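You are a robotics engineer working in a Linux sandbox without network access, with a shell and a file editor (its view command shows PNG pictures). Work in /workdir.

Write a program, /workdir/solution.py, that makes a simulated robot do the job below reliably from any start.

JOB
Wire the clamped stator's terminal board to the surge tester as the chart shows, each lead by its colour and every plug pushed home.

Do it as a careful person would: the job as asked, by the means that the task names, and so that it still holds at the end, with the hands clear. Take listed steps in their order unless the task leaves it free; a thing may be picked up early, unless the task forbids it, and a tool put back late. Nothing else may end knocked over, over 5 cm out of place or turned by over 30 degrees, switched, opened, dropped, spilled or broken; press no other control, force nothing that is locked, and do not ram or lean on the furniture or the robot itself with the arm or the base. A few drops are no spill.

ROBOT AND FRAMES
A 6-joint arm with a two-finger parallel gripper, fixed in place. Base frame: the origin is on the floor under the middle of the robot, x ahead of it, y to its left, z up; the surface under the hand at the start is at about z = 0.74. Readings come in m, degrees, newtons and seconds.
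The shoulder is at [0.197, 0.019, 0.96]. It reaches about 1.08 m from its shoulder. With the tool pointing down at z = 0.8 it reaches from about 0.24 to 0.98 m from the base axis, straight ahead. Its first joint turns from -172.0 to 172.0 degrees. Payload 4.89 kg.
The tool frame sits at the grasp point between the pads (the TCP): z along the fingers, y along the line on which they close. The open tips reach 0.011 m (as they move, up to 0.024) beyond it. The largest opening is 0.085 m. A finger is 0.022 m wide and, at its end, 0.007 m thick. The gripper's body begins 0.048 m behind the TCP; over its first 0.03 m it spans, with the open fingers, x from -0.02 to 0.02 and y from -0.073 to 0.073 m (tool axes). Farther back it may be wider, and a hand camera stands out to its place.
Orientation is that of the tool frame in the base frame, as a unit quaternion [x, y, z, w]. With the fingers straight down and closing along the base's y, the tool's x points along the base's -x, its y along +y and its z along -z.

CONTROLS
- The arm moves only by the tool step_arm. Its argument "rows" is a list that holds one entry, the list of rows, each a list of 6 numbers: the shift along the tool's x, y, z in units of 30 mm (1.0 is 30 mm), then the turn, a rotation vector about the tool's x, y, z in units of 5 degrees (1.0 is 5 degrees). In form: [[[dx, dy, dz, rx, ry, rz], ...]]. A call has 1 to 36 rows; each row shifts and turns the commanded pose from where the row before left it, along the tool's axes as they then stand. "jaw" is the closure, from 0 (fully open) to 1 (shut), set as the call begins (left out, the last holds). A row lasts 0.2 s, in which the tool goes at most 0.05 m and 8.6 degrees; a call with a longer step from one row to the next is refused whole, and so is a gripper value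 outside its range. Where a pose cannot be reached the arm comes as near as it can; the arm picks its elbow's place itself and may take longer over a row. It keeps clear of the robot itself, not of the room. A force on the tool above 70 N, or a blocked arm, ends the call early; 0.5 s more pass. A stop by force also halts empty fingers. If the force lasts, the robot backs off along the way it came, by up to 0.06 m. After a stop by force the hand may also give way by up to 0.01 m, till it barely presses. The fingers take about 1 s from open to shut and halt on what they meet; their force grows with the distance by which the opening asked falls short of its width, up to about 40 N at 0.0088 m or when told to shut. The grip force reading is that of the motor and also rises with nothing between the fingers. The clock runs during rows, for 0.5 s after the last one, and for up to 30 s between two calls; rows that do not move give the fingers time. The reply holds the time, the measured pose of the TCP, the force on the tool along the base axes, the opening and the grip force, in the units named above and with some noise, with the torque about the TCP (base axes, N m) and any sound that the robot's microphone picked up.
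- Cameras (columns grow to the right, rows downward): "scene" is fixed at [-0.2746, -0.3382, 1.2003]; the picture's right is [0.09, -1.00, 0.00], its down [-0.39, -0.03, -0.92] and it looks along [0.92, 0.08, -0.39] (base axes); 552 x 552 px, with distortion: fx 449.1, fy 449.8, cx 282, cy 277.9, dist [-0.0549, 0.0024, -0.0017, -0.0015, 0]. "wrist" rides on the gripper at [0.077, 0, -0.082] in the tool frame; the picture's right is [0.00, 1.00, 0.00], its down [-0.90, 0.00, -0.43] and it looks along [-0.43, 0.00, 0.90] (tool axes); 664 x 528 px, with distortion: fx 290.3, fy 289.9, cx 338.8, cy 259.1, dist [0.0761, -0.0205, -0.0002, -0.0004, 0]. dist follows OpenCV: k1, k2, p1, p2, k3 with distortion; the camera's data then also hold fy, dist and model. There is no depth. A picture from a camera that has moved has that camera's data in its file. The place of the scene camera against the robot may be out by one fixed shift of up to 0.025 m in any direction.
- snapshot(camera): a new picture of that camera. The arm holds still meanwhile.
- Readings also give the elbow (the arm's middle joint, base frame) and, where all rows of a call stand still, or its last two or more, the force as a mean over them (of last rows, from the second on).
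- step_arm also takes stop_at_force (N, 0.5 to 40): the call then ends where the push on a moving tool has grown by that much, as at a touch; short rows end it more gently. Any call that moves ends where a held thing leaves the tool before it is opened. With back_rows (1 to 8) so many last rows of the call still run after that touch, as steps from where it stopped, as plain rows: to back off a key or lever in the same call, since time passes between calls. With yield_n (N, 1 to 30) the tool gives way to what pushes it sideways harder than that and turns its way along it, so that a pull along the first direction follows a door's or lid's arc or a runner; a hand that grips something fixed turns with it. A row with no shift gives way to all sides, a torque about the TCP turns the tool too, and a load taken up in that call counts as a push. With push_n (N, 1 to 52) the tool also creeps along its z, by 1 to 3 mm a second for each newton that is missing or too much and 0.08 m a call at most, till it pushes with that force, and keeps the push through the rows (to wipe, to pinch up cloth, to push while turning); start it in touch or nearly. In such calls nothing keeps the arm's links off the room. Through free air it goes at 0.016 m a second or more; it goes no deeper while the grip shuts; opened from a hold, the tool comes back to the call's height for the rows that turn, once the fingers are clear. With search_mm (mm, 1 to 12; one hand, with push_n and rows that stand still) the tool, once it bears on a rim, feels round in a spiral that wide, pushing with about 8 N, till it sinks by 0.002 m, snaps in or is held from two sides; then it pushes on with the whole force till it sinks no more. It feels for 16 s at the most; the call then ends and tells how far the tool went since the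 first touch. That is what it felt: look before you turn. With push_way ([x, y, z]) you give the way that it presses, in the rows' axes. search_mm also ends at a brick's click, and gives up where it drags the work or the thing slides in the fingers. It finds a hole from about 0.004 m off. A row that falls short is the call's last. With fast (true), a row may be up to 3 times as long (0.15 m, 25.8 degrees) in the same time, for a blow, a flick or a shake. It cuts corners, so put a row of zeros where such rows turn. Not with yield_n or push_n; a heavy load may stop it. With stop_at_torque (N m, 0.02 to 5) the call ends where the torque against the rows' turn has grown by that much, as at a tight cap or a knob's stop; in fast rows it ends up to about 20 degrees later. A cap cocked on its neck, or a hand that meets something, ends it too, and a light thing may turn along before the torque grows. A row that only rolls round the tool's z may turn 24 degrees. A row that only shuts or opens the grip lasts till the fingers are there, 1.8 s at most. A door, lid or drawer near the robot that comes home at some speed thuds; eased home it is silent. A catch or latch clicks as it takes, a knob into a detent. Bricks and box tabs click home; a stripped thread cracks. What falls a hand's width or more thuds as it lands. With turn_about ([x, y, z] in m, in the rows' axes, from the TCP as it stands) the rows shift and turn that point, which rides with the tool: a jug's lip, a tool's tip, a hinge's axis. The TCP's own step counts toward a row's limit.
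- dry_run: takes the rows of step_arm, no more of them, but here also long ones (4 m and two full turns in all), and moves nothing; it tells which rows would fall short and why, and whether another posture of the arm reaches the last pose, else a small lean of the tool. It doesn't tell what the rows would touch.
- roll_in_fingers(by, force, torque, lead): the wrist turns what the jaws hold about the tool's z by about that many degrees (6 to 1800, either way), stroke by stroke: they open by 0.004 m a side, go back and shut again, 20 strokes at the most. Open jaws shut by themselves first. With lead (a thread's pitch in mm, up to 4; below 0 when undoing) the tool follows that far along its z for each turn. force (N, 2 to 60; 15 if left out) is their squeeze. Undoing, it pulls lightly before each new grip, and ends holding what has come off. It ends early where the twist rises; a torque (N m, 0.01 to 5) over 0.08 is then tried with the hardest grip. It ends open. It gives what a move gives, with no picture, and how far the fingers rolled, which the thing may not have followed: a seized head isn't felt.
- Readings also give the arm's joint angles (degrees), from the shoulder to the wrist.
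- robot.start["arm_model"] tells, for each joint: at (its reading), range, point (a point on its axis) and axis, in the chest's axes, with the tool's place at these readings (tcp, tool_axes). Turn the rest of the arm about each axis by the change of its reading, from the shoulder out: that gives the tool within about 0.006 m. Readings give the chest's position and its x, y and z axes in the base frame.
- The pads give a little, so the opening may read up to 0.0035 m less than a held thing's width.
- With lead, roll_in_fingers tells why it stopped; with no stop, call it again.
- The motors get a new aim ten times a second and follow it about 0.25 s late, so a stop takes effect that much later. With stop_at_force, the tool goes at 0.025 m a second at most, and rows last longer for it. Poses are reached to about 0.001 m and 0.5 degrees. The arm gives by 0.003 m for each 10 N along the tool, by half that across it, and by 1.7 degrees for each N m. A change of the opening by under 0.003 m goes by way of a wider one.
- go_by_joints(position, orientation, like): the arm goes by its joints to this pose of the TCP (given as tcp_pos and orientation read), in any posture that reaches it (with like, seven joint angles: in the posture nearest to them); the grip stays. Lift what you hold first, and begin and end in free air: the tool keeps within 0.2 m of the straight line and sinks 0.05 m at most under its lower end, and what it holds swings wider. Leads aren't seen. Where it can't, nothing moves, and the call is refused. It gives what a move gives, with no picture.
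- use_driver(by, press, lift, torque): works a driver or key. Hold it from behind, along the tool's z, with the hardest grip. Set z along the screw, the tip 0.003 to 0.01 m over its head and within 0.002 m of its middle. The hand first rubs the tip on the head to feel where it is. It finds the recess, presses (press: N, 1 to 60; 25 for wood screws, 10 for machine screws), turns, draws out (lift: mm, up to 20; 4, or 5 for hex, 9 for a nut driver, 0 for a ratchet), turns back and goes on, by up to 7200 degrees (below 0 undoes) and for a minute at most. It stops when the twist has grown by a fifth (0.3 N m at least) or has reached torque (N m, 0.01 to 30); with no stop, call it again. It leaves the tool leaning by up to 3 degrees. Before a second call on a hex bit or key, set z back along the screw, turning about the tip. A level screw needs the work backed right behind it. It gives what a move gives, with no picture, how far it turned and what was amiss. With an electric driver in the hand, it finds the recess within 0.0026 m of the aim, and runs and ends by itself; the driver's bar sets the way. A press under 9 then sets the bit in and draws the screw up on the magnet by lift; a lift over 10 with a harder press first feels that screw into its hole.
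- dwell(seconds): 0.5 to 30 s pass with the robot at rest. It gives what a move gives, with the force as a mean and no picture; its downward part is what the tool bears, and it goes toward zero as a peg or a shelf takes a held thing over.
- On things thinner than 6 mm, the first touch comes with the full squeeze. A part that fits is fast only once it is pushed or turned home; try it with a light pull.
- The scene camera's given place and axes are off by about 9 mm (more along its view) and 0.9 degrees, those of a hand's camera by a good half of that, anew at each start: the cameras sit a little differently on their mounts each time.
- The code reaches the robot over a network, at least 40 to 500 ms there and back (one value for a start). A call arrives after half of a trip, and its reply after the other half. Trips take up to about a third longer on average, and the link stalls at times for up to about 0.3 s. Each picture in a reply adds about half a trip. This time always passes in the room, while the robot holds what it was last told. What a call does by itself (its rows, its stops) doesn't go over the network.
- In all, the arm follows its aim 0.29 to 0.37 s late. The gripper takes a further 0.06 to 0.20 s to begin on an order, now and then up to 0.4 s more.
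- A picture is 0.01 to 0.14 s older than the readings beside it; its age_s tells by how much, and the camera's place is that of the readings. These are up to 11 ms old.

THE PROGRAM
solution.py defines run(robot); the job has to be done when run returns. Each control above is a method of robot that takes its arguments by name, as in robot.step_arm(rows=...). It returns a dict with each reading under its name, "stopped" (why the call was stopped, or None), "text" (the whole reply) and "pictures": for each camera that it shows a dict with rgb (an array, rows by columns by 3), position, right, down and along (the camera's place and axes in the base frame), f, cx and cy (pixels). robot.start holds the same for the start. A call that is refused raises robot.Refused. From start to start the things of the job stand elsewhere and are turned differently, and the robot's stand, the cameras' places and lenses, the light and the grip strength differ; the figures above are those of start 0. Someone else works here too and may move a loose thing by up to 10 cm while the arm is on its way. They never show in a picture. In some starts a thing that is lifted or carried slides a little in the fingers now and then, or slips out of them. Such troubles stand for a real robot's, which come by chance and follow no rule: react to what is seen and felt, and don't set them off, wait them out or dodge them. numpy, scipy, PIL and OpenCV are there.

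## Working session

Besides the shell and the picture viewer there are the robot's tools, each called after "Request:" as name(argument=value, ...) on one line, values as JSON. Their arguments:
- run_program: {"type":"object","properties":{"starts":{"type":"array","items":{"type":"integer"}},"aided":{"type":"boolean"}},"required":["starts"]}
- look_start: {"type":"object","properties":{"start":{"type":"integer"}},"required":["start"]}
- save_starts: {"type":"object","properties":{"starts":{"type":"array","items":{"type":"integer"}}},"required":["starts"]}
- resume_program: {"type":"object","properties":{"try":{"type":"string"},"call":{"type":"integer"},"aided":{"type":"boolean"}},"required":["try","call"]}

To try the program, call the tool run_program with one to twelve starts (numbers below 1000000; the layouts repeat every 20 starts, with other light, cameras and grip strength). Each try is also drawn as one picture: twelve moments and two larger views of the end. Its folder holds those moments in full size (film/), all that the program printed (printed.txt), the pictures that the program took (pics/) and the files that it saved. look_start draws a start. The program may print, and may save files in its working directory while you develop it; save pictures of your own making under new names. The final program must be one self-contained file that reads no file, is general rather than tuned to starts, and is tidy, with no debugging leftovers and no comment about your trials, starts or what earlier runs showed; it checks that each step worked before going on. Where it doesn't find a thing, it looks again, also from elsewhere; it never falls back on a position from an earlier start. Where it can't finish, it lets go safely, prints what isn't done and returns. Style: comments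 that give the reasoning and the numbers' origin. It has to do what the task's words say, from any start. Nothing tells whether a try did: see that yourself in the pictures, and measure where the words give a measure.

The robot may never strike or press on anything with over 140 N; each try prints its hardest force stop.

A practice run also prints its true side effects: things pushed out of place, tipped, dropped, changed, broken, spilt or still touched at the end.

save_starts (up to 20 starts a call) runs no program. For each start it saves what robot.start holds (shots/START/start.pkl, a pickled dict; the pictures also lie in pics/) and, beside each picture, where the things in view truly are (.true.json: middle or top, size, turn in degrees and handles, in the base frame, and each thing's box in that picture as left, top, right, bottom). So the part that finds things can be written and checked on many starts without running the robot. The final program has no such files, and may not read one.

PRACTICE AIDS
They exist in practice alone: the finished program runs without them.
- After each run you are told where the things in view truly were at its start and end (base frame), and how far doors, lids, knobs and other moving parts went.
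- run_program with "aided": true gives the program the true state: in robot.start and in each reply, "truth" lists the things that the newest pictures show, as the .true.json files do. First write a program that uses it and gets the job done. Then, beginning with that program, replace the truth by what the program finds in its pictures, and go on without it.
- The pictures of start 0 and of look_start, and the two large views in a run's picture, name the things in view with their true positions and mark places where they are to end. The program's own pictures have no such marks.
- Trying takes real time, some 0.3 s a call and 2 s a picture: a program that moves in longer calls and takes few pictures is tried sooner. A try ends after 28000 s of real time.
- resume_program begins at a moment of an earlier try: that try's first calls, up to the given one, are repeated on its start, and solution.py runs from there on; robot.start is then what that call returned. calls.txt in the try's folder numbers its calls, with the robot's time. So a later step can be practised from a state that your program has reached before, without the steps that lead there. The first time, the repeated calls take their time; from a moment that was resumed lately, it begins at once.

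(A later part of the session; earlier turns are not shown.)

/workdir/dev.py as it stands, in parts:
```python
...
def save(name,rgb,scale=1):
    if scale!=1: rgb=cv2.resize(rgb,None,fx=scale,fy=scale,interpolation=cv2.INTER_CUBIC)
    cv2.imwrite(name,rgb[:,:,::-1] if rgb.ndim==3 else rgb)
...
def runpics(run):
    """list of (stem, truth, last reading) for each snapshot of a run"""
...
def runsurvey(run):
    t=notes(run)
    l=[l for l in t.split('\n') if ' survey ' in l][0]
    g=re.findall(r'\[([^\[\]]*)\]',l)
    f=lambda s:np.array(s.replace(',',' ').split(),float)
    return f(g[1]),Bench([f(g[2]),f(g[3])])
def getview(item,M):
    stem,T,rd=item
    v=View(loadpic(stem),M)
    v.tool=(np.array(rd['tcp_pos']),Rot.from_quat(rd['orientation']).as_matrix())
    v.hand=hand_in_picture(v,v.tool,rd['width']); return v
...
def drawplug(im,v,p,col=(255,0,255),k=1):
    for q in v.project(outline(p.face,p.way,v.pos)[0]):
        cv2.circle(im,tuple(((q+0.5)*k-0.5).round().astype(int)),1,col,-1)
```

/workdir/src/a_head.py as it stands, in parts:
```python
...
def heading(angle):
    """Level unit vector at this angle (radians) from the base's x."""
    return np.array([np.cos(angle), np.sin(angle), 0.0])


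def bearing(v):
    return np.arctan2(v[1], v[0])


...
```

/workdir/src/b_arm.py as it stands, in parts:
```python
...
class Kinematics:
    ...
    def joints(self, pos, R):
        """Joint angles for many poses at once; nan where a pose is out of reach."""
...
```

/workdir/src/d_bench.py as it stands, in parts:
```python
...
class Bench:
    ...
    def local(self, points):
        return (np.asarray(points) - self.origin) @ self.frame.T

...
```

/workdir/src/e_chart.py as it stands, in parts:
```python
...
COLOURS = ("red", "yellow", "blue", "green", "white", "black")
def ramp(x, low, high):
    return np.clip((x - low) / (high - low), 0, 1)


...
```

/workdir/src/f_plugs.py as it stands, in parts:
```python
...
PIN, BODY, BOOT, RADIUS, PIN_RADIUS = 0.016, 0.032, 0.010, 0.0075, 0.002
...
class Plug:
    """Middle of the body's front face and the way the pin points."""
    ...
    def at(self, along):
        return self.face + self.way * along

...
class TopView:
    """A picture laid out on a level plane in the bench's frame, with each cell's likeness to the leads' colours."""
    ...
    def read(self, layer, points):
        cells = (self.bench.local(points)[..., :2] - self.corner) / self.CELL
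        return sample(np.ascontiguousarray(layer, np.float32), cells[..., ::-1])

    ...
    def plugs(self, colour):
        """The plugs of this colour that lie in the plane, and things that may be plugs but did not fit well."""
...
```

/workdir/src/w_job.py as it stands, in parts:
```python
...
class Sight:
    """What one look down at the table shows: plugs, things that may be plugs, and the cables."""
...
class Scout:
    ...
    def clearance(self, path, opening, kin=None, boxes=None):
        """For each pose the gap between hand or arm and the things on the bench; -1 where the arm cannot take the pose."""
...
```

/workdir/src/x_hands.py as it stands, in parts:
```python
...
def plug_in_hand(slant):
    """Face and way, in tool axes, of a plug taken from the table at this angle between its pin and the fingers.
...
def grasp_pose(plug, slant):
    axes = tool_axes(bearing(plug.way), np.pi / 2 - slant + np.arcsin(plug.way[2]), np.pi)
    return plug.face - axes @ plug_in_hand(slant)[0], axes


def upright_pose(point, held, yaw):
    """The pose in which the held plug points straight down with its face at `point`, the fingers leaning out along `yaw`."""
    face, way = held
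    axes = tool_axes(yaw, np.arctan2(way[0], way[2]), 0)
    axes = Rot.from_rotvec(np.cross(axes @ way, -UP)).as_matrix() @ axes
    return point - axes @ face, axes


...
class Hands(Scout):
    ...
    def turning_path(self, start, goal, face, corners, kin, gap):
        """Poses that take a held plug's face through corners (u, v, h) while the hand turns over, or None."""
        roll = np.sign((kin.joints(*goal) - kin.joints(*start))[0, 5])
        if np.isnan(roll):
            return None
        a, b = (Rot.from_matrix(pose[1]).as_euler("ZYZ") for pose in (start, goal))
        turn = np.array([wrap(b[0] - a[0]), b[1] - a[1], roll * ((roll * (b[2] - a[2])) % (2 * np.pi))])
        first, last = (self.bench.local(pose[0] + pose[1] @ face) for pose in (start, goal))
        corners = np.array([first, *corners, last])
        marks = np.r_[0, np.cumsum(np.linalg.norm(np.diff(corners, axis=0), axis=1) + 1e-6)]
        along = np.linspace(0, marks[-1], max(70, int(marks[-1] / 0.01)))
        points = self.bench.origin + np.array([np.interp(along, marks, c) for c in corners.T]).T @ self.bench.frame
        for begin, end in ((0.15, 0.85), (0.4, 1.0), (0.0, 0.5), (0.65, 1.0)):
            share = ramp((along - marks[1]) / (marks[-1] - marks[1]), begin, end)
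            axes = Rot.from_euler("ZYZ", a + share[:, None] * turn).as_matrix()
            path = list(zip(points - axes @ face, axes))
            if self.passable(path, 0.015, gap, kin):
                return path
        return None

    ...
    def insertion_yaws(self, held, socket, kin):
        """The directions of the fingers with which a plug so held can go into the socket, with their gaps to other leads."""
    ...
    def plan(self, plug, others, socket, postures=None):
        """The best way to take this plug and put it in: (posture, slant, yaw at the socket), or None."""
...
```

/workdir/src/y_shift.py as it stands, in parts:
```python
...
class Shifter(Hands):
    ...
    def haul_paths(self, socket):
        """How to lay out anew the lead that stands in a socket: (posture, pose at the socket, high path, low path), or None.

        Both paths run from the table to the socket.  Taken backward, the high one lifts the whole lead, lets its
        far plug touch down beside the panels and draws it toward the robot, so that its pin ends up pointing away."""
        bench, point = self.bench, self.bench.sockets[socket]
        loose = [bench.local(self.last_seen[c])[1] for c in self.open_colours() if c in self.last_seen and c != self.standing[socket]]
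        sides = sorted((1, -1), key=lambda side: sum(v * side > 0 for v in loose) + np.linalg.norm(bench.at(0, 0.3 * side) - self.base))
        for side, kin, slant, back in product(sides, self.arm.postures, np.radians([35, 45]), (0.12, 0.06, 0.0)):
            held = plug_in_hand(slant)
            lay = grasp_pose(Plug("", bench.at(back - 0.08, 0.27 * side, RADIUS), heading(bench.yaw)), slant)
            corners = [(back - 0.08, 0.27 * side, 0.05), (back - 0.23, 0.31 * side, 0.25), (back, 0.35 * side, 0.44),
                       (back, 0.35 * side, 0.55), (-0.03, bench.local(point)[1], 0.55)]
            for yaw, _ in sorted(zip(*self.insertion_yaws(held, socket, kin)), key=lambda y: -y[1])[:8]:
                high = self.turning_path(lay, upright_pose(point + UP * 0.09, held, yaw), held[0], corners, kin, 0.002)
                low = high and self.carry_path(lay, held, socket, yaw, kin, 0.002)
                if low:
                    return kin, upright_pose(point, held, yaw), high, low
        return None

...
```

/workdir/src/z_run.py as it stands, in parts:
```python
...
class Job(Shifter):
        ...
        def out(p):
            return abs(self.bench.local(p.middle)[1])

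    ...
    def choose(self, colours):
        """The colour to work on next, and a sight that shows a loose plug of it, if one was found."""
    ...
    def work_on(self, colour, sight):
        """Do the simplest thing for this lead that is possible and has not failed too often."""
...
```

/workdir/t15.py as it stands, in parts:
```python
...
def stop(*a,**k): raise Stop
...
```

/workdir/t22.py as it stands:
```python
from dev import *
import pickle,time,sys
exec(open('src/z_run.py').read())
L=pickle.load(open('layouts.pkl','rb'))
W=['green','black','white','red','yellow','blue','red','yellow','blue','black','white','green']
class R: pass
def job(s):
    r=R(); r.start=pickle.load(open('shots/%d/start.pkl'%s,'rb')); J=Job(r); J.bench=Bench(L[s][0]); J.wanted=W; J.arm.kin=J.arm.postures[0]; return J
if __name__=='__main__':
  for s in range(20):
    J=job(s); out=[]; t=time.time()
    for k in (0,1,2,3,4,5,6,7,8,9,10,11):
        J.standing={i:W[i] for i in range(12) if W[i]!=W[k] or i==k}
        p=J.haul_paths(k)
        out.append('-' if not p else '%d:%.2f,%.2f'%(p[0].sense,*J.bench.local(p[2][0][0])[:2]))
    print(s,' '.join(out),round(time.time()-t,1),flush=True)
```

```bash
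cd /workdir && python3 - <<'EOF'
p='src/y_shift.py'; s=open(p).read()
a=s.index("        for side, kin, slant, back in product("); b=s.index("                high = self.turning_path(")
s=s[:a]+'''        for side, top, kin, slant, back in product(sides, (0.55, 0.47, 0.42), self.arm.postures, np.radians([30, 45]), (0.12, 0.04)):
            held = plug_in_hand(slant)
            lay = grasp_pose(Plug("", bench.at(back - 0.08, 0.27 * side, RADIUS), heading(bench.yaw)), slant)
            corners = [(back - 0.08, 0.27 * side, 0.05), (back - 0.23, 0.31 * side, 0.25), (back, 0.35 * side, 0.42),
                       (back, 0.35 * side, top), (-0.03, bench.local(point)[1], top)]
            for yaw, _ in sorted(zip(*self.insertion_yaws(held, socket, kin)), key=lambda y: abs(y[0] - bench.yaw) - 50 * y[1])[:4]:
'''+s[b:]
open(p,'w').write(s)
EOF
sed -i "s/out.append('-' if not p else '%d:%.2f,%.2f'%(p\[0\].sense,\*J.bench.local(p\[2\]\[0\]\[0\])\[:2\]))/out.append('-' if not p else '%d:%.2f,%.0f,%.2f'%(p[0].sense,*J.bench.local(p[2][0][0])[:2]*[1,4],max(q[0][2] for q in p[2])-0.74))/; s/for k in (0,1,2,3,4,5,6,7,8,9,10,11)/for k in (0,1,2,4,7,8,10,11)/" t22.py; timeout 550 python3 t22.py
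```

```text
0 -1:0.01,-1,0.49 -1:0.01,-1,0.49 -1:0.01,-1,0.57 -1:0.01,-1,0.57 -1:0.01,-1,0.57 -1:0.01,-1,0.57 -1:0.01,-1,0.57 -1:0.01,-1,0.57 2.8
1 -1:0.01,-1,0.44 -1:0.01,-1,0.49 -1:0.01,-1,0.57 -1:0.01,-1,0.49 -1:0.01,-1,0.57 -1:0.01,-1,0.57 -1:0.01,-1,0.57 -1:0.01,-1,0.57 3.7
2 -1:0.01,-1,0.49 -1:0.01,-1,0.49 -1:0.01,-1,0.57 -1:0.01,-1,0.57 -1:0.01,-1,0.57 -1:0.01,-1,0.57 -1:0.01,-1,0.57 -1:0.01,-1,0.57 2.4
3 -1:0.01,-1,0.49 -1:0.01,-1,0.49 -1:0.01,-1,0.57 -1:0.01,-1,0.57 -1:0.01,-1,0.57 -1:0.01,-1,0.57 -1:0.01,-1,0.57 -1:0.01,-1,0.57 2.8
4 -1:0.01,-1,0.49 -1:0.01,-1,0.49 -1:0.01,-1,0.57 -1:0.01,-1,0.57 -1:0.01,-1,0.57 -1:0.01,-1,0.57 -1:0.01,-1,0.57 -1:0.01,-1,0.57 2.6
5 -1:0.01,-1,0.49 -1:0.01,-1,0.49 -1:0.01,-1,0.57 -1:0.01,-1,0.57 -1:0.01,-1,0.57 -1:0.01,-1,0.57 -1:0.01,-1,0.57 -1:0.01,-1,0.57 4.3
6 1:0.01,1,0.57 -1:-0.07,1,0.49 1:0.01,1,0.58 1:0.01,1,0.58 -1:-0.07,1,0.49 1:0.01,1,0.58 1:0.01,1,0.58 1:0.01,1,0.58 38.4
7 1:0.01,1,0.57 - -1:0.01,-1,0.49 -1:0.01,-1,0.50 - -1:0.01,-1,0.49 -1:0.01,-1,0.50 -1:0.01,-1,0.50 14.5
8 1:0.01,1,0.57 - -1:0.01,-1,0.45 -1:0.01,-1,0.45 - -1:0.01,-1,0.44 -1:0.01,-1,0.45 -1:0.01,-1,0.45 22.1
9 1:0.01,1,0.57 -1:0.01,1,0.49 -1:0.01,1,0.49 1:0.01,1,0.58 -1:0.01,1,0.49 -1:0.01,1,0.49 -1:0.01,1,0.49 1:0.01,1,0.58 23.6
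10 1:0.01,1,0.57 - -1:-0.07,1,0.45 1:0.01,1,0.58 - - - 1:0.01,1,0.58 22.2
11 1:0.01,1,0.57 - -1:-0.07,1,0.45 -1:0.01,-1,0.45 - 1:0.01,1,0.58 -1:0.01,-1,0.50 -1:0.01,-1,0.45 19.8
12 1:0.01,1,0.57 -1:-0.07,1,0.44 -1:-0.07,1,0.44 -1:0.01,-1,0.45 -1:-0.07,1,0.44 -1:0.01,-1,0.44 -1:0.01,-1,0.45 -1:0.01,-1,0.45 21.3
13 1:0.01,1,0.57 -1:0.01,1,0.45 -1:0.01,1,0.45 1:0.01,1,0.58 -1:0.01,1,0.44 - -1:0.01,1,0.44 - 14.3
14 1:-0.07,1,0.58 1:-0.07,1,0.58 1:-0.07,1,0.58 1:-0.07,1,0.58 - - 1:-0.07,1,0.58 1:-0.07,1,0.58 8.5
15 -1:0.01,-1,0.44 -1:0.01,-1,0.49 -1:0.01,-1,0.57 -1:0.01,-1,0.49 -1:0.01,-1,0.57 -1:0.01,-1,0.57 -1:0.01,-1,0.57 -1:0.01,-1,0.57 3.1
16 -1:-0.07,1,0.57 -1:-0.07,1,0.57 -1:-0.07,1,0.57 -1:-0.07,1,0.57 -1:0.01,1,0.49 -1:0.01,1,0.49 -1:-0.07,1,0.57 -1:0.01,1,0.49 5.7
17 1:0.01,1,0.57 - -1:-0.07,1,0.45 1:0.01,1,0.58 - - - 1:0.01,1,0.58 12.3
18 1:0.01,1,0.57 -1:0.01,1,0.44 -1:0.01,1,0.44 1:0.01,1,0.58 -1:0.01,1,0.45 -1:0.01,1,0.45 -1:0.01,1,0.45 1:0.01,1,0.58 17.7
19 -1:0.01,-1,0.49 -1:0.01,-1,0.49 -1:0.01,-1,0.57 -1:0.01,-1,0.57 -1:0.01,-1,0.57 -1:0.01,-1,0.57 -1:0.01,-1,0.57 -1:0.01,-1,0.57 1.9
```

```bash
cd /workdir && cat > t23.py <<'EOF'
from t22 import *
for s,k in ((10,1),(17,7)):
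    J=job(s); b=J.bench; J.standing={i:W[i] for i in range(12) if W[i]!=W[k] or i==k}
    kin=J.arm.postures[0]; print(s,k,'base',b.local(J.base).round(2),np.degrees(kin.limits).T)
    held=plug_in_hand(np.radians(30)); y,g=J.insertion_yaws(held,k,kin); print(np.degrees(y-b.yaw))
    for h in (0.13,0.25,0.35,0.42,0.47,0.55):
        print(h,np.degrees(kin.joints(*upright_pose(b.at(-0.03,b.local(b.sockets[k])[1],h),held,y[0]))).round())
    R_=grasp_pose(Plug('',b.at(0,0),heading(b.yaw)),np.radians(30))[1]
    for side in (1,-1):
      for u,v,h in ((0.04,.27,0.01),(-0.04,0.27,0.01),(-0.11,0.31,0.25),(-0.19,0.31,0.25),(0.12,0.35,0.42),(0.04,0.35,0.42)):
        p=(b.at(u,v*side,h)-R_@held[0],R_); print(side,u,h,np.degrees(kin.joints(*p)).round(),J.clearance([p],0.015,kin))
EOF
python3 t23.py
```

```text
10 1 base [-0.45 -0.24  0.22] [[-167.  -92.   12.  -63. -160. -172.]
 [  90.  109.  137.  270.  -20.  172.]]
[-10.   0.  10.]
0.13 [[ -11.   26.   93.  -38. -110. -140.]]
0.25 [[ -11.   20.   82.  -55. -110. -140.]]
0.35 [[ -11.   19.   70.  -69. -110. -140.]]
0.42 [[ -11.   20.   58.  -80. -110. -140.]]
0.47 [[ -11.   23.   46.  -88. -110. -140.]]
0.55 [[ -11.   33.   15. -109. -110. -140.]]
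1 0.04 0.01 [[   5.   51.   83.    1. -132.   31.]] [0.0198]
1 -0.04 0.01 [[  12.   49.   88.   -0. -137.   38.]] [0.0198]
1 -0.11 0.25 [[  21.   36.   72.  -37. -142.   48.]] [0.2396]
1 -0.19 0.25 [[  29.   36.   74.  -44. -146.   60.]] [0.2598]
1 0.12 0.42 [[   4.   nan   nan   nan -131.   30.]] [-1.]
1 0.04 0.42 [[  10.   50.   21.  -65. -135.   35.]] [-1.]
-1 0.04 0.01 [[-85.  25. 141.  39. -56. -23.]] [-1.]
-1 -0.04 0.01 [[-108.   27.  154.   39.  -40.  -44.]] [-1.]
-1 -0.11 0.25 [[nan nan nan nan nan nan]] [-1.]
-1 -0.19 0.25 [[nan nan nan nan nan nan]] [-1.]
-1 0.12 0.42 [[-87.  -1.  93. -36. -55. -24.]] [0.2994]
-1 0.04 0.42 [[-99. -11. 103. -43. -45. -35.]] [0.3637]
17 7 base [-0.44 -0.24  0.22] [[-167.  -92.   12.  -63. -160. -172.]
 [  90.  109.  137.  270.  -20.  172.]]
[-10.  10.]
0.13 [[ -82.    8.  115.  -27.  -99. -164.]]
0.25 [[ -82.    1.  104.  -46.  -99. -164.]]
0.35 [[ -82.   -1.   91.  -61.  -99. -164.]]
0.42 [[ -82.    0.   80.  -71.  -99. -164.]]
0.47 [[ -82.    2.   71.  -79.  -99. -164.]]
0.55 [[ -82.    7.   52.  -92.  -99. -164.]]
1 0.04 0.01 [[ -39.   51.   82.    0. -133.   32.]] [0.0198]
1 -0.04 0.01 [[ -32.   49.   87.   -1. -137.   39.]] [0.0198]
1 -0.11 0.25 [[ -23.   36.   71.  -38. -143.   50.]] [0.2414]
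1 -0.19 0.25 [[ -15.   37.   72.  -46. -147.   62.]] [0.2598]
1 0.12 0.42 [[ -40.   nan   nan   nan -132.   31.]] [-1.]
1 0.04 0.42 [[ -34.   50.   19.  -66. -136.   36.]] [-1.]
-1 0.04 0.01 [[-131.   24.  143.   40.  -56.  -23.]] [-1.]
-1 -0.04 0.01 [[-156.   28.  156.   39.  -38.  -49.]] [-1.]
-1 -0.11 0.25 [[nan nan nan nan nan nan]] [-1.]
-1 -0.19 0.25 [[nan nan nan nan nan nan]] [-1.]
-1 0.12 0.42 [[-132.   -3.   94.  -37.  -54.  -24.]] [-1.]
-1 0.04 0.42 [[-145.  -13.  104.  -44.  -45.  -36.]] [-1.]
```

```bash
cd /workdir && python3 - <<'EOF'
p='src/x_hands.py'; s=open(p).read()
s=s.replace('''        for begin, end in ((0.15, 0.85), (0.4, 1.0), (0.0, 0.5), (0.65, 1.0)):
            share = ramp((along - marks[1]) / (marks[-1] - marks[1]), begin, end)
            axes = Rot.from_euler("ZYZ", a + share[:, None] * turn).as_matrix()''','''        # High up the hand leans out farther, since the wrist would meet its end stop.
        lean = np.outer(ramp(points[:, 2] - self.bench.table, 0.22, 0.52), [0, -0.6, 0])
        for begin, end in ((0.15, 0.85), (0.4, 1.0), (0.0, 0.5), (0.65, 1.0)):
            share = ramp((along - marks[1]) / (marks[-1] - marks[1]), begin, end)
            axes = Rot.from_euler("ZYZ", a + share[:, None] * turn + lean).as_matrix()''')
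open(p,'w').write(s)
EOF
timeout 550 python3 t22.py
```

```text
0 -1:0.01,-1,0.57 -1:0.01,-1,0.57 -1:0.01,-1,0.57 -1:0.01,-1,0.57 -1:0.01,-1,0.57 -1:0.01,-1,0.56 -1:0.01,-1,0.57 -1:0.01,-1,0.56 0.5
1 -1:0.01,-1,0.44 -1:0.01,-1,0.49 -1:0.01,-1,0.49 -1:0.01,-1,0.56 -1:0.01,-1,0.57 -1:0.01,-1,0.56 -1:0.01,-1,0.57 -1:0.01,-1,0.56 4.2
2 -1:0.01,-1,0.57 -1:0.01,-1,0.57 -1:0.01,-1,0.57 -1:0.01,-1,0.57 -1:0.01,-1,0.57 -1:0.01,-1,0.56 -1:0.01,-1,0.57 -1:0.01,-1,0.56 0.5
3 -1:0.01,1,0.56 -1:0.01,1,0.56 -1:0.01,-1,0.44 -1:0.01,-1,0.56 -1:0.01,-1,0.57 -1:0.01,-1,0.57 -1:0.01,-1,0.57 -1:0.01,-1,0.57 10.6
4 -1:0.01,-1,0.57 -1:0.01,-1,0.57 -1:0.01,-1,0.57 -1:0.01,-1,0.57 -1:0.01,-1,0.57 -1:0.01,-1,0.56 -1:0.01,-1,0.57 -1:0.01,-1,0.56 0.5
5 -1:0.01,-1,0.57 -1:0.01,-1,0.57 -1:0.01,-1,0.57 -1:0.01,-1,0.57 -1:0.01,-1,0.57 -1:0.01,-1,0.56 -1:0.01,-1,0.57 -1:0.01,-1,0.56 0.5
6 -1:0.01,1,0.56 -1:0.01,1,0.57 -1:0.01,1,0.57 -1:0.01,1,0.57 -1:0.01,1,0.57 -1:0.01,1,0.57 -1:0.01,1,0.57 -1:0.01,1,0.57 28.0
7 -1:0.01,1,0.56 -1:0.01,1,0.56 -1:0.01,1,0.56 -1:0.01,1,0.56 -1:0.01,1,0.56 -1:0.01,1,0.56 -1:0.01,1,0.56 -1:0.01,1,0.57 17.6
8 -1:0.01,1,0.55 -1:0.01,1,0.56 -1:0.01,-1,0.56 -1:0.01,-1,0.56 -1:0.01,1,0.56 -1:0.01,-1,0.57 -1:0.01,-1,0.56 -1:0.01,-1,0.57 6.5
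9 -1:0.01,1,0.56 -1:0.01,1,0.57 -1:0.01,1,0.57 -1:0.01,1,0.57 -1:0.01,1,0.57 -1:0.01,1,0.57 -1:0.01,1,0.57 1:0.01,1,0.56 22.5
10 -1:0.01,1,0.56 -1:0.01,1,0.56 -1:0.01,1,0.56 -1:0.01,1,0.56 -1:0.01,1,0.56 -1:0.01,1,0.57 -1:0.01,1,0.57 -1:0.01,1,0.56 10.4
11 -1:0.01,1,0.56 -1:0.01,1,0.56 -1:0.01,1,0.56 -1:0.01,1,0.56 -1:0.01,1,0.56 -1:0.01,1,0.56 -1:0.01,1,0.56 -1:0.01,1,0.57 17.7
12 -1:0.01,1,0.56 -1:0.01,1,0.56 -1:0.01,1,0.56 -1:0.01,1,0.56 -1:0.01,1,0.56 -1:0.01,1,0.56 -1:0.01,1,0.57 -1:0.01,1,0.57 18.5
13 -1:0.01,1,0.57 -1:0.01,1,0.57 -1:0.01,1,0.57 -1:0.01,1,0.57 - - -1:0.01,1,0.55 -1:0.01,1,0.55 5.1
14 1:-0.07,1,0.56 1:-0.07,1,0.57 -1:0.01,1,0.57 -1:0.01,1,0.57 - - - 1:0.01,1,0.47 8.5
15 -1:0.01,-1,0.57 -1:0.01,-1,0.57 -1:0.01,-1,0.57 -1:0.01,-1,0.57 -1:0.01,-1,0.57 -1:0.01,-1,0.56 -1:0.01,-1,0.57 -1:0.01,-1,0.56 0.4
16 -1:0.01,1,0.56 -1:0.01,1,0.57 -1:0.01,1,0.57 -1:0.01,1,0.57 -1:0.01,1,0.57 -1:0.01,1,0.57 -1:0.01,1,0.57 -1:0.01,1,0.55 0.5
17 -1:0.01,1,0.56 -1:0.01,1,0.56 -1:0.01,1,0.56 -1:0.01,1,0.56 -1:0.01,1,0.56 -1:0.01,1,0.56 -1:0.01,1,0.56 -1:0.01,1,0.56 5.0
18 -1:0.01,1,0.56 -1:0.01,1,0.57 -1:0.01,1,0.57 -1:0.01,1,0.57 -1:0.01,1,0.57 -1:0.01,1,0.57 -1:0.01,1,0.57 -1:0.01,1,0.55 9.3
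19 -1:0.01,-1,0.57 -1:0.01,-1,0.57 -1:0.01,-1,0.57 -1:0.01,-1,0.57 -1:0.01,-1,0.57 -1:0.01,-1,0.56 -1:0.01,-1,0.57 -1:0.01,-1,0.56 0.3
```

```bash
cd /workdir && cat > t23.py <<'EOF'
from t22 import *
for s in range(20):
    J=job(s); b=J.bench; out=[]
    for k in range(12):
        J.standing={i:W[i] for i in range(12) if i!=k}
        o=''
        for side in (1,-1):
            p=J.plan(Plug(W[k],b.at(0.06,0.30*side,RADIUS),heading(b.yaw)),[],k)
            o+='-' if not p else 'a' if p[0].sense<0 else 'b'
        out.append(o)
    print(s,b.local(J.base).round(2),' '.join(out),flush=True)
EOF
python3 t23.py
```

```text
0 [-0.59 -0.21  0.22] aa aa aa aa aa aa aa aa aa aa aa aa
1 [-0.54 -0.34  0.22] aa aa aa aa aa aa aa aa aa aa aa aa
2 [-0.56 -0.22  0.22] aa aa aa aa aa aa aa aa aa aa aa aa
3 [-0.56 -0.2   0.22] aa aa aa aa aa aa aa aa aa aa aa aa
4 [-0.55 -0.28  0.22] aa aa aa aa aa aa aa aa aa aa aa aa
5 [-0.6  -0.24  0.22] aa aa aa aa aa aa ba aa aa aa aa aa
6 [-0.54 -0.16  0.22] aa aa aa aa aa aa aa aa aa aa aa aa
7 [-0.49 -0.27  0.22] aa aa aa aa aa aa aa aa aa aa aa aa
8 [-0.52 -0.26  0.22] aa aa aa aa aa aa aa aa aa aa aa aa
9 [-0.45 -0.14  0.22] a- a- a- aa a- a- aa aa aa aa aa aa
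10 [-0.45 -0.24  0.22] aa aa aa aa aa aa aa aa aa aa aa aa
11 [-0.5  -0.25  0.22] aa aa aa aa aa aa aa aa aa aa aa aa
12 [-0.52 -0.21  0.22] aa aa aa aa aa aa aa aa aa aa aa aa
13 [-0.38 -0.19  0.22] a- a- a- a- a- a- a- a- a- a- a- aa
14 [-0.38 -0.38  0.22] a- a- a- a- a- a- a- a- a- a- a- a-
15 [-0.55 -0.34  0.22] aa aa aa aa aa aa aa aa aa aa aa aa
16 [-0.56  0.    0.22] aa aa aa aa aa aa aa aa aa aa aa aa
17 [-0.44 -0.24  0.22] a- a- a- a- a- a- a- a- a- a- a- a-
18 [-0.44 -0.2   0.22] aa a- a- aa aa aa aa aa aa aa aa aa
19 [-0.55 -0.28  0.22] aa aa aa aa aa aa aa aa aa aa aa aa
```

```bash
cd /workdir && python3 - <<'EOF'
p='src/x_hands.py'; s=open(p).read()
s=s.replace('''        # High up the hand leans out farther, since the wrist would meet its end stop.
        lean = np.outer(ramp(points[:, 2] - self.bench.table, 0.22, 0.52), [0, -0.6, 0])
        for begin, end in ((0.15, 0.85), (0.4, 1.0), (0.0, 0.5), (0.65, 1.0)):
            share = ramp((along - marks[1]) / (marks[-1] - marks[1]), begin, end)
            axes = Rot.from_euler("ZYZ", a + share[:, None] * turn + lean).as_matrix()''','''        # High up the hand leans out farther, since the wrist would meet its end stop.
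        high = ramp(points[:, 2] - self.bench.table, 0.22, 0.52)[:, None] * [0, -1, 0]
        for lean, (begin, end) in product((0.6, 0.25) if high.any() else (0,), ((0.15, 0.85), (0.4, 1.0), (0.0, 0.5), (0.65, 1.0))):
            share = ramp((along - marks[1]) / (marks[-1] - marks[1]), begin, end)
            axes = Rot.from_euler("ZYZ", a + share[:, None] * turn + lean * high).as_matrix()''')
open(p,'w').write(s)
EOF
sed -i 's/for s in range(20):/for s in (13,14):/' t22.py; timeout 550 python3 t22.py
cat > t24.py <<'EOF'
# offline dry test of the decision code on saved pictures
from t22 import *
import dev
def note(*a): print('   ',*[np.round(x,3) if isinstance(x,(float,np.floating,np.ndarray)) else x for x in a])
dev.note=note
import t22; t22.note=note
class Stop(Exception): pass
def stop(*a,**k): raise Stop
for run,ks in (('012_start17',(6,7)),('012_start2',(6,7)),('012_start4',(6,7))):
  for k in ks:
    J=job(int(run.split('start')[1])); M,b=runsurvey('runs/'+run); J.bench=b; v=getview(runpics('runs/'+run)[k-1],M)
    J.look_at=lambda *a,**k:v; J.grip_plug=J.grip_cable=J.reach_standing=stop
    sv=np.sign(b.local(v.pos)[1]); J.side=sv
    t=time.time()
    for n in range(5):
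        try: J.work_on(*J.choose(list(COLOURS)))
        except Stop: pass
        except Trouble as e: print(e)
        print(run,k,'t',round(time.time()-t,1))
EOF
timeout 500 python3 t24.py 2>&1 | cut -c1-200 | head -120
```

```text
13 -1:0.01,1,0.57 -1:0.01,1,0.57 -1:0.01,1,0.57 -1:0.01,1,0.57 -1:0.01,1,0.49 -1:0.01,1,0.44 -1:0.01,1,0.55 -1:0.01,1,0.55 7.1
14 1:-0.07,1,0.56 1:-0.07,1,0.57 -1:0.01,1,0.57 -1:0.01,1,0.57 - - 1:-0.07,1,0.57 1:-0.07,1,0.57 17.6
    seen [('red', np.float64(1.0), np.float64(3.5)), ('red', np.float64(1.0), np.float64(3.1)), ('blue', np.float64(1.0), np.float64(2.4)), ('blue', np.float64(1.0), np.float64(4.7)), ('white', np.flo
    == blue 5 connect 2 0
    plan -1 30.0 50.0 [0.02  0.234 0.007]
012_start17 6 t 3.3
    seen [('red', np.float64(1.0), np.float64(3.5)), ('red', np.float64(1.0), np.float64(3.1)), ('blue', np.float64(1.0), np.float64(2.8)), ('blue', np.float64(1.0), np.float64(5.1)), ('white', np.flo
    == blue 5 connect 2 1
    plan -1 30.0 50.0 [0.02  0.234 0.007]
012_start17 6 t 10.0
    seen [('red', np.float64(1.0), np.float64(3.5)), ('red', np.float64(1.0), np.float64(3.1)), ('blue', np.float64(1.0), np.float64(3.2)), ('blue', np.float64(1.0), np.float64(5.5)), ('white', np.flo
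    == red 3 connect 2 0
    plan -1 30.0 50.0 [0.13  0.313 0.007]
012_start17 6 t 13.4
    seen [('red', np.float64(1.0), np.float64(3.9)), ('red', np.float64(1.0), np.float64(3.5)), ('blue', np.float64(1.0), np.float64(3.2)), ('blue', np.float64(1.0), np.float64(5.5)), ('white', np.flo
    == blue 5 move_plug 2 2
    move [0.005 0.236 0.007] [-0.06   0.24   0.007] 10.14 -0.016 -1 0 0.262
012_start17 6 t 19.8
    seen [('red', np.float64(1.0), np.float64(3.9)), ('red', np.float64(1.0), np.float64(3.5)), ('blue', np.float64(1.0), np.float64(3.6)), ('blue', np.float64(1.0), np.float64(5.9)), ('white', np.flo
    == red 3 connect 2 1
    plan -1 30.0 50.0 [0.13  0.313 0.007]
012_start17 6 t 26.4
    seen [('yellow', np.float64(1.0), np.float64(4.6)), ('yellow', np.float64(0.91), np.float64(2.8)), ('green', np.float64(1.0), np.float64(4.7)), ('green', np.float64(1.0), np.float64(5.4)), ('black
    == yellow 7 connect 2 0
    == yellow 7 move_plug 2 0
    move [ 0.052 -0.23   0.008] [ 0.06  -0.33   0.007] -15.938 -0.016 -1 0 0.785
012_start17 7 t 10.3
    seen [('yellow', np.float64(1.0), np.float64(5.0)), ('yellow', np.float64(0.91), np.float64(3.2)), ('green', np.float64(1.0), np.float64(4.7)), ('green', np.float64(1.0), np.float64(5.4)), ('black
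    == yellow 7 connect 2 1
    == yellow 7 connect 2 1
    plan -1 40.0 -50.0 [ 0.043 -0.27   0.007]
012_start17 7 t 20.2
    seen [('yellow', np.float64(1.0), np.float64(5.4)), ('yellow', np.float64(0.91), np.float64(3.6)), ('green', np.float64(1.0), np.float64(4.7)), ('green', np.float64(1.0), np.float64(5.4)), ('black
    == yellow 7 connect 2 2
    == yellow 7 move_plug 2 2
    move [ 0.052 -0.23   0.008] [ 0.09  -0.36   0.007] -15.938 0.016 -1 0 0.262
012_start17 7 t 30.8
    seen [('yellow', np.float64(1.0), np.float64(5.8)), ('yellow', np.float64(0.91), np.float64(4.0)), ('green', np.float64(1.0), np.float64(4.7)), ('green', np.float64(1.0), np.float64(5.4)), ('black
    == yellow 7 connect 2 3
    == yellow 7 connect 2 3
    plan -1 40.0 -50.0 [ 0.043 -0.27   0.007]
012_start17 7 t 46.1
    seen [('yellow', np.float64(1.0), np.float64(6.2)), ('yellow', np.float64(0.91), np.float64(4.4)), ('green', np.float64(1.0), np.float64(4.7)), ('green', np.float64(1.0), np.float64(5.4)), ('black
    == black 9 connect 2 0
    == black 9 connect 2 0
    == black 9 move_plug 2 0
    move [ 0.151 -0.396  0.007] [ 0.15  -0.36   0.007] -44.766 0.016 -1 0 0.262
012_start17 7 t 58.8
    seen [('red', np.float64(1.0), np.float64(3.1)), ('red', np.float64(0.97), np.float64(3.6)), ('blue', np.float64(1.0), np.float64(4.8)), ('blue', np.float64(1.0), np.float64(2.4)), ('white', np.fl
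    == blue 5 connect 2 0
    plan -1 30.0 50.0 [0.162 0.243 0.007]
012_start2 6 t 5.8
    seen [('red', np.float64(1.0), np.float64(3.1)), ('red', np.float64(0.97), np.float64(3.6)), ('blue', np.float64(1.0), np.float64(5.2)), ('blue', np.float64(1.0), np.float64(2.8)), ('white', np.fl
    == blue 5 connect 2 1
    plan -1 30.0 50.0 [0.162 0.243 0.007]
012_start2 6 t 15.6
    seen [('red', np.float64(1.0), np.float64(3.1)), ('red', np.float64(0.97), np.float64(3.6)), ('blue', np.float64(1.0), np.float64(5.6)), ('blue', np.float64(1.0), np.float64(3.2)), ('white', np.fl
    == red 3 connect 2 0
    plan -1 30.0 50.0 [0.052 0.308 0.007]
012_start2 6 t 21.8
    seen [('red', np.float64(1.0), np.float64(3.5)), ('red', np.float64(0.97), np.float64(4.0)), ('blue', np.float64(1.0), np.float64(5.6)), ('blue', np.float64(1.0), np.float64(3.2)), ('white', np.fl
    == blue 5 move_plug 2 2
    move [0.146 0.241 0.007] [0.12  0.24  0.007] -7.242 -0.016 1 0 0.262
012_start2 6 t 32.2
    seen [('red', np.float64(1.0), np.float64(3.5)), ('red', np.float64(0.97), np.float64(4.0)), ('blue', np.float64(1.0), np.float64(6.0)), ('blue', np.float64(1.0), np.float64(3.6)), ('white', np.fl
    == white 2 connect 2 0
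    plan -1 30.0 50.0 [0.141 0.329 0.007]
012_start2 6 t 37.5
    seen [('yellow', np.float64(1.0), np.float64(7.5)), ('yellow', np.float64(1.0), np.float64(2.1)), ('green', np.float64(1.0), np.float64(6.3)), ('green', np.float64(1.0), np.float64(9.0)), ('black'
    == yellow 7 connect 2 0
    plan -1 40.0 -50.0 [ 0.07  -0.203  0.008]
012_start2 7 t 7.7
    seen [('yellow', np.float64(1.0), np.float64(7.9)), ('yellow', np.float64(1.0), np.float64(2.5)), ('green', np.float64(1.0), np.float64(6.3)), ('green', np.float64(1.0), np.float64(9.0)), ('black'
    == yellow 7 connect 3 1
    plan -1 40.0 -50.0 [ 0.07  -0.203  0.008]
012_start2 7 t 24.8
    seen [('yellow', np.float64(1.0), np.float64(8.3)), ('yellow', np.float64(1.0), np.float64(2.9)), ('green', np.float64(1.0), np.float64(6.3)), ('green', np.float64(1.0), np.float64(9.0)), ('black'
    == yellow 7 move_plug 3 2
    move [ 0.055 -0.209  0.007] [ 0.12  -0.27   0.007] -1.944 -0.016 -1 0 0.262
012_start2 7 t 40.0
    seen [('yellow', np.float64(1.0), np.float64(8.7)), ('yellow', np.float64(1.0), np.float64(3.3)), ('green', np.float64(1.0), np.float64(6.3)), ('green', np.float64(1.0), np.float64(9.0)), ('black'
    == yellow 7 connect 3 3
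    plan -1 40.0 -50.0 [ 0.07  -0.203  0.008]
012_start2 7 t 54.3
    seen [('yellow', np.float64(1.0), np.float64(9.1)), ('yellow', np.float64(1.0), np.float64(3.7)), ('green', np.float64(1.0), np.float64(6.3)), ('green', np.float64(1.0), np.float64(9.0)), ('black'
    == black 9 connect 2 0
    plan -1 30.0 -50.0 [ 0.218 -0.345  0.007]
012_start2 7 t 64.1
    seen [('red', np.float64(0.97), np.float64(9.3)), ('red', np.float64(1.0), np.float64(9.4)), ('blue', np.float64(1.0), np.float64(4.5)), ('blue', np.float64(1.0), np.float64(2.2)), ('white', np.fl
    == blue 5 connect 2 0
    plan -1 30.0 50.0 [0.108 0.211 0.007]
012_start4 6 t 5.5
    seen [('red', np.float64(0.97), np.float64(9.3)), ('red', np.float64(1.0), np.float64(9.4)), ('blue', np.float64(1.0), np.float64(4.9)), ('blue', np.float64(1.0), np.float64(2.6)), ('white', np.fl
    == blue 5 connect 2 1
    plan -1 30.0 50.0 [0.108 0.211 0.007]
012_start4 6 t 15.1
    seen [('red', np.float64(0.97), np.float64(9.3)), ('red', np.float64(1.0), np.float64(9.4)), ('blue', np.float64(1.0), np.float64(5.3)), ('blue', np.float64(1.0), np.float64(3.0)), ('white', np.fl
    == blue 5 move_plug 2 2
    move [0.092 0.216 0.007] [0.03  0.27  0.007] -0.754 -0.016 1 0 0.262
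012_start4 6 t 25.3
    seen [('red', np.float64(0.97), np.float64(9.3)), ('red', np.float64(1.0), np.float64(9.4)), ('blue', np.float64(1.0), np.float64(5.7)), ('blue', np.float64(1.0), np.float64(3.4)), ('white', np.fl
    == blue 5 connect 2 3
    plan -1 30.0 50.0 [0.108 0.211 0.007]
012_start4 6 t 36.9
    seen [('red', np.float64(0.97), np.float64(9.3)), ('red', np.float64(1.0), np.float64(9.4)), ('blue', np.float64(1.0), np.float64(6.1)), ('blue', np.float64(1.0), np.float64(3.8)), ('white', np.fl
    == blue 5 move_plug 2 4
    move [0.092 0.216 0.007] [0.06  0.3   0.007] -0.754 -0.016 1 0 0.262
012_start4 6 t 47.5
    seen [('yellow', np.float64(1.0), np.float64(2.2)), ('yellow', np.float64(1.0), np.float64(4.6)), ('green', np.float64(1.0), np.float64(5.3)), ('green', np.float64(1.0), np.float64(2.9)), ('black'
    == yellow 7 connect 2 0
    == yellow 7 move_plug 2 0
    move [ 0.078 -0.222  0.007] [ 0.09  -0.3    0.007] 7.24 -0.016 -1 0 0.785
012_start4 7 t 10.5
    seen [('yellow', np.float64(1.0), np.float64(2.6)), ('yellow', np.float64(1.0), np.float64(5.0)), ('green', np.float64(1.0), np.float64(5.3)), ('green', np.float64(1.0), np.float64(2.9)), ('black'
    == yellow 7 connect 2 1
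    == yellow 7 connect 2 1
    plan -1 30.0 -50.0 [ 0.089 -0.262  0.007]
012_start4 7 t 23.0
    seen [('yellow', np.float64(1.0), np.float64(3.0)), ('yellow', np.float64(1.0), np.float64(5.4)), ('green', np.float64(1.0), np.float64(5.3)), ('green', np.float64(1.0), np.float64(2.9)), ('black'
    == green 11 connect 2 0
    plan -1 30.0 -50.0 [ 0.2   -0.286  0.007]
012_start4 7 t 28.4
```

```bash
cd /workdir && cat > t23.py <<'EOF'
from t22 import *
run='012_start2';k=7
M,b=runsurvey('runs/'+run); v=getview(runpics('runs/'+run)[k-1],M)
S=Sight(v,b,b.at(0.055,-0.209),COLOURS); im=v.rgb.copy()
for p in S.plugs: print(p.colour,round(p.quality,2),b.local(p.middle).round(3)); drawplug(im,v,p)
for p in S.doubtful: print('?',p.colour,round(p.quality,2),b.local(p.middle).round(3)); drawplug(im,v,p,(0,255,255))
save('v/a.png',im,1.5)
EOF
python3 t23.py
```

```text
yellow 1.0 [ 0.055 -0.209  0.007]
yellow 1.0 [ 0.058 -0.246  0.007]
green 1.0 [ 0.071 -0.334  0.007]
green 1.0 [ 0.09  -0.301  0.007]
black 1.0 [ 0.215 -0.387  0.007]
black 1.0 [ 0.203 -0.35   0.007]
? black 1.23 [ 0.108 -0.177  0.007]
```

View /workdir/v/a.png

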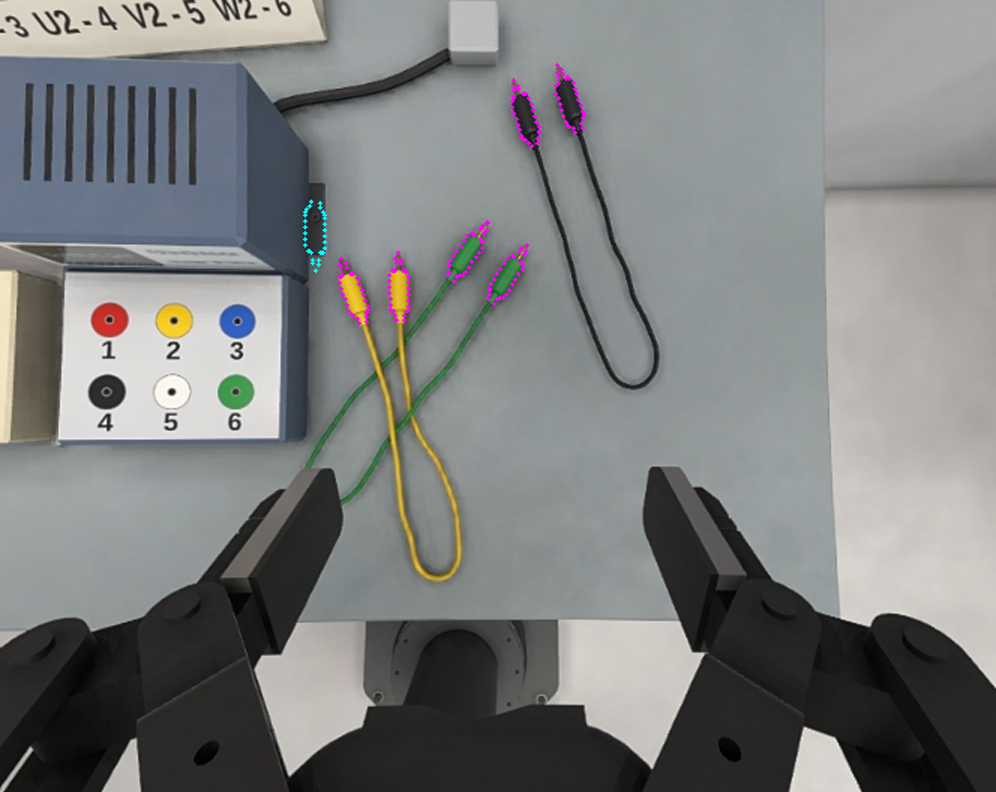

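```bash
cd /workdir && cat > t23.py <<'EOF'
from t22 import *
run='012_start2';k=7
M,b=runsurvey('runs/'+run); v=getview(runpics('runs/'+run)[k-1],M)
rng=np.random.default_rng(0)
for i in range(12):
    top=TopView(v,b,RADIUS,b.at(0.055,-0.209)+rng.normal(0,0.001,3),0.33); su,db=top.plugs('yellow')
    print([(round(p.quality,2),b.local(p.middle).round(3)[:2],round(np.degrees(bearing(p.way)-b.yaw))) for p in su],len(db))
EOF
python3 t23.py | sed 's/np.float64//g; s/array//g'
```

```text
[((1.0), ([ 0.055, -0.209]), 19), ((1.0), ([ 0.058, -0.246]), 2)] 0
[((1.0), ([ 0.058, -0.246]), 2), ((1.0), ([ 0.055, -0.209]), 19)] 0
[((1.0), ([ 0.058, -0.246]), 2), ((1.0), ([ 0.055, -0.209]), 19)] 0
[((1.0), ([ 0.055, -0.209]), 19), ((1.0), ([ 0.058, -0.246]), 2)] 0
[((1.0), ([ 0.055, -0.209]), 19), ((1.0), ([ 0.058, -0.246]), 2)] 0
[((1.0), ([ 0.058, -0.246]), 2), ((1.0), ([ 0.055, -0.209]), 19)] 0
[((1.0), ([ 0.058, -0.246]), 2), ((1.0), ([ 0.055, -0.209]), 19)] 0
[((1.0), ([ 0.058, -0.246]), 2), ((1.0), ([ 0.055, -0.209]), 19)] 0
[((1.0), ([ 0.055, -0.209]), 19), ((1.0), ([ 0.058, -0.246]), 2)] 0
[((1.0), ([ 0.055, -0.209]), 19), ((1.0), ([ 0.058, -0.246]), 2)] 0
[((1.0), ([ 0.055, -0.209]), 19), ((1.0), ([ 0.058, -0.246]), 2)] 0
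[((1.0), ([ 0.055, -0.209]), 19), ((1.0), ([ 0.058, -0.246]), 2)] 0
```

```bash
cd /workdir && cat > t23.py <<'EOF'
from t22 import *
run='012_start2';k=7
M,b=runsurvey('runs/'+run); v=getview(runpics('runs/'+run)[k-1],M)
S=Sight(v,b,b.at(0.05,-0.33),COLOURS); 
for q in S.plugs:
  if q.colour=='yellow':
    S2=Sight(v,b,q.middle,COLOURS)
    print([(p.colour,round(p.quality,2),b.local(p.middle).round(3)[:2],round(np.degrees(bearing(p.way)-b.yaw))) for p in S2.plugs if p.colour=='yellow'])
EOF
python3 t23.py | sed 's/np.float64//g; s/array//g'; grep -n '"==", colour' src/z_run.py; timeout 300 python3 t24.py 2>&1 | grep -B3 -A1 "connect 3" | sed 's/np.float64//g' | head -12
```

```text
[('yellow', (1.0), ([ 0.055, -0.209]), 19), ('yellow', (1.0), ([ 0.058, -0.246]), 2)]
[('yellow', (1.0), ([ 0.055, -0.209]), 19), ('yellow', (1.0), ([ 0.058, -0.246]), 2), ('yellow', (0.76), ([ 0.001, -0.228]), -160)]
65:            note("==", colour, arguments[-1], way.__name__, len(plugs), len(tried))
    plan -1 40.0 -50.0 [ 0.07  -0.203  0.008]
012_start2 7 t 7.7
    seen [('yellow', (1.0), (7.9)), ('yellow', (1.0), (2.5)), ('green', (1.0), (6.3)), ('green', (1.0), (9.0)), ('black', (1.0), (3.5)), ('black', (1.0), (3.9))] ['black', 'black']
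    == yellow 7 connect 3 1
    plan -1 40.0 -50.0 [ 0.07  -0.203  0.008]
--
    move [ 0.055 -0.209  0.007] [ 0.12  -0.27   0.007] -1.944 -0.016 -1 0 0.262
012_start2 7 t 44.2
    seen [('yellow', (1.0), (8.7)), ('yellow', (1.0), (3.3)), ('green', (1.0), (6.3)), ('green', (1.0), (9.0)), ('black', (1.0), (3.5)), ('black', (1.0), (3.9))] ['black', 'black']
    == yellow 7 connect 3 3
    plan -1 40.0 -50.0 [ 0.07  -0.203  0.008]
```

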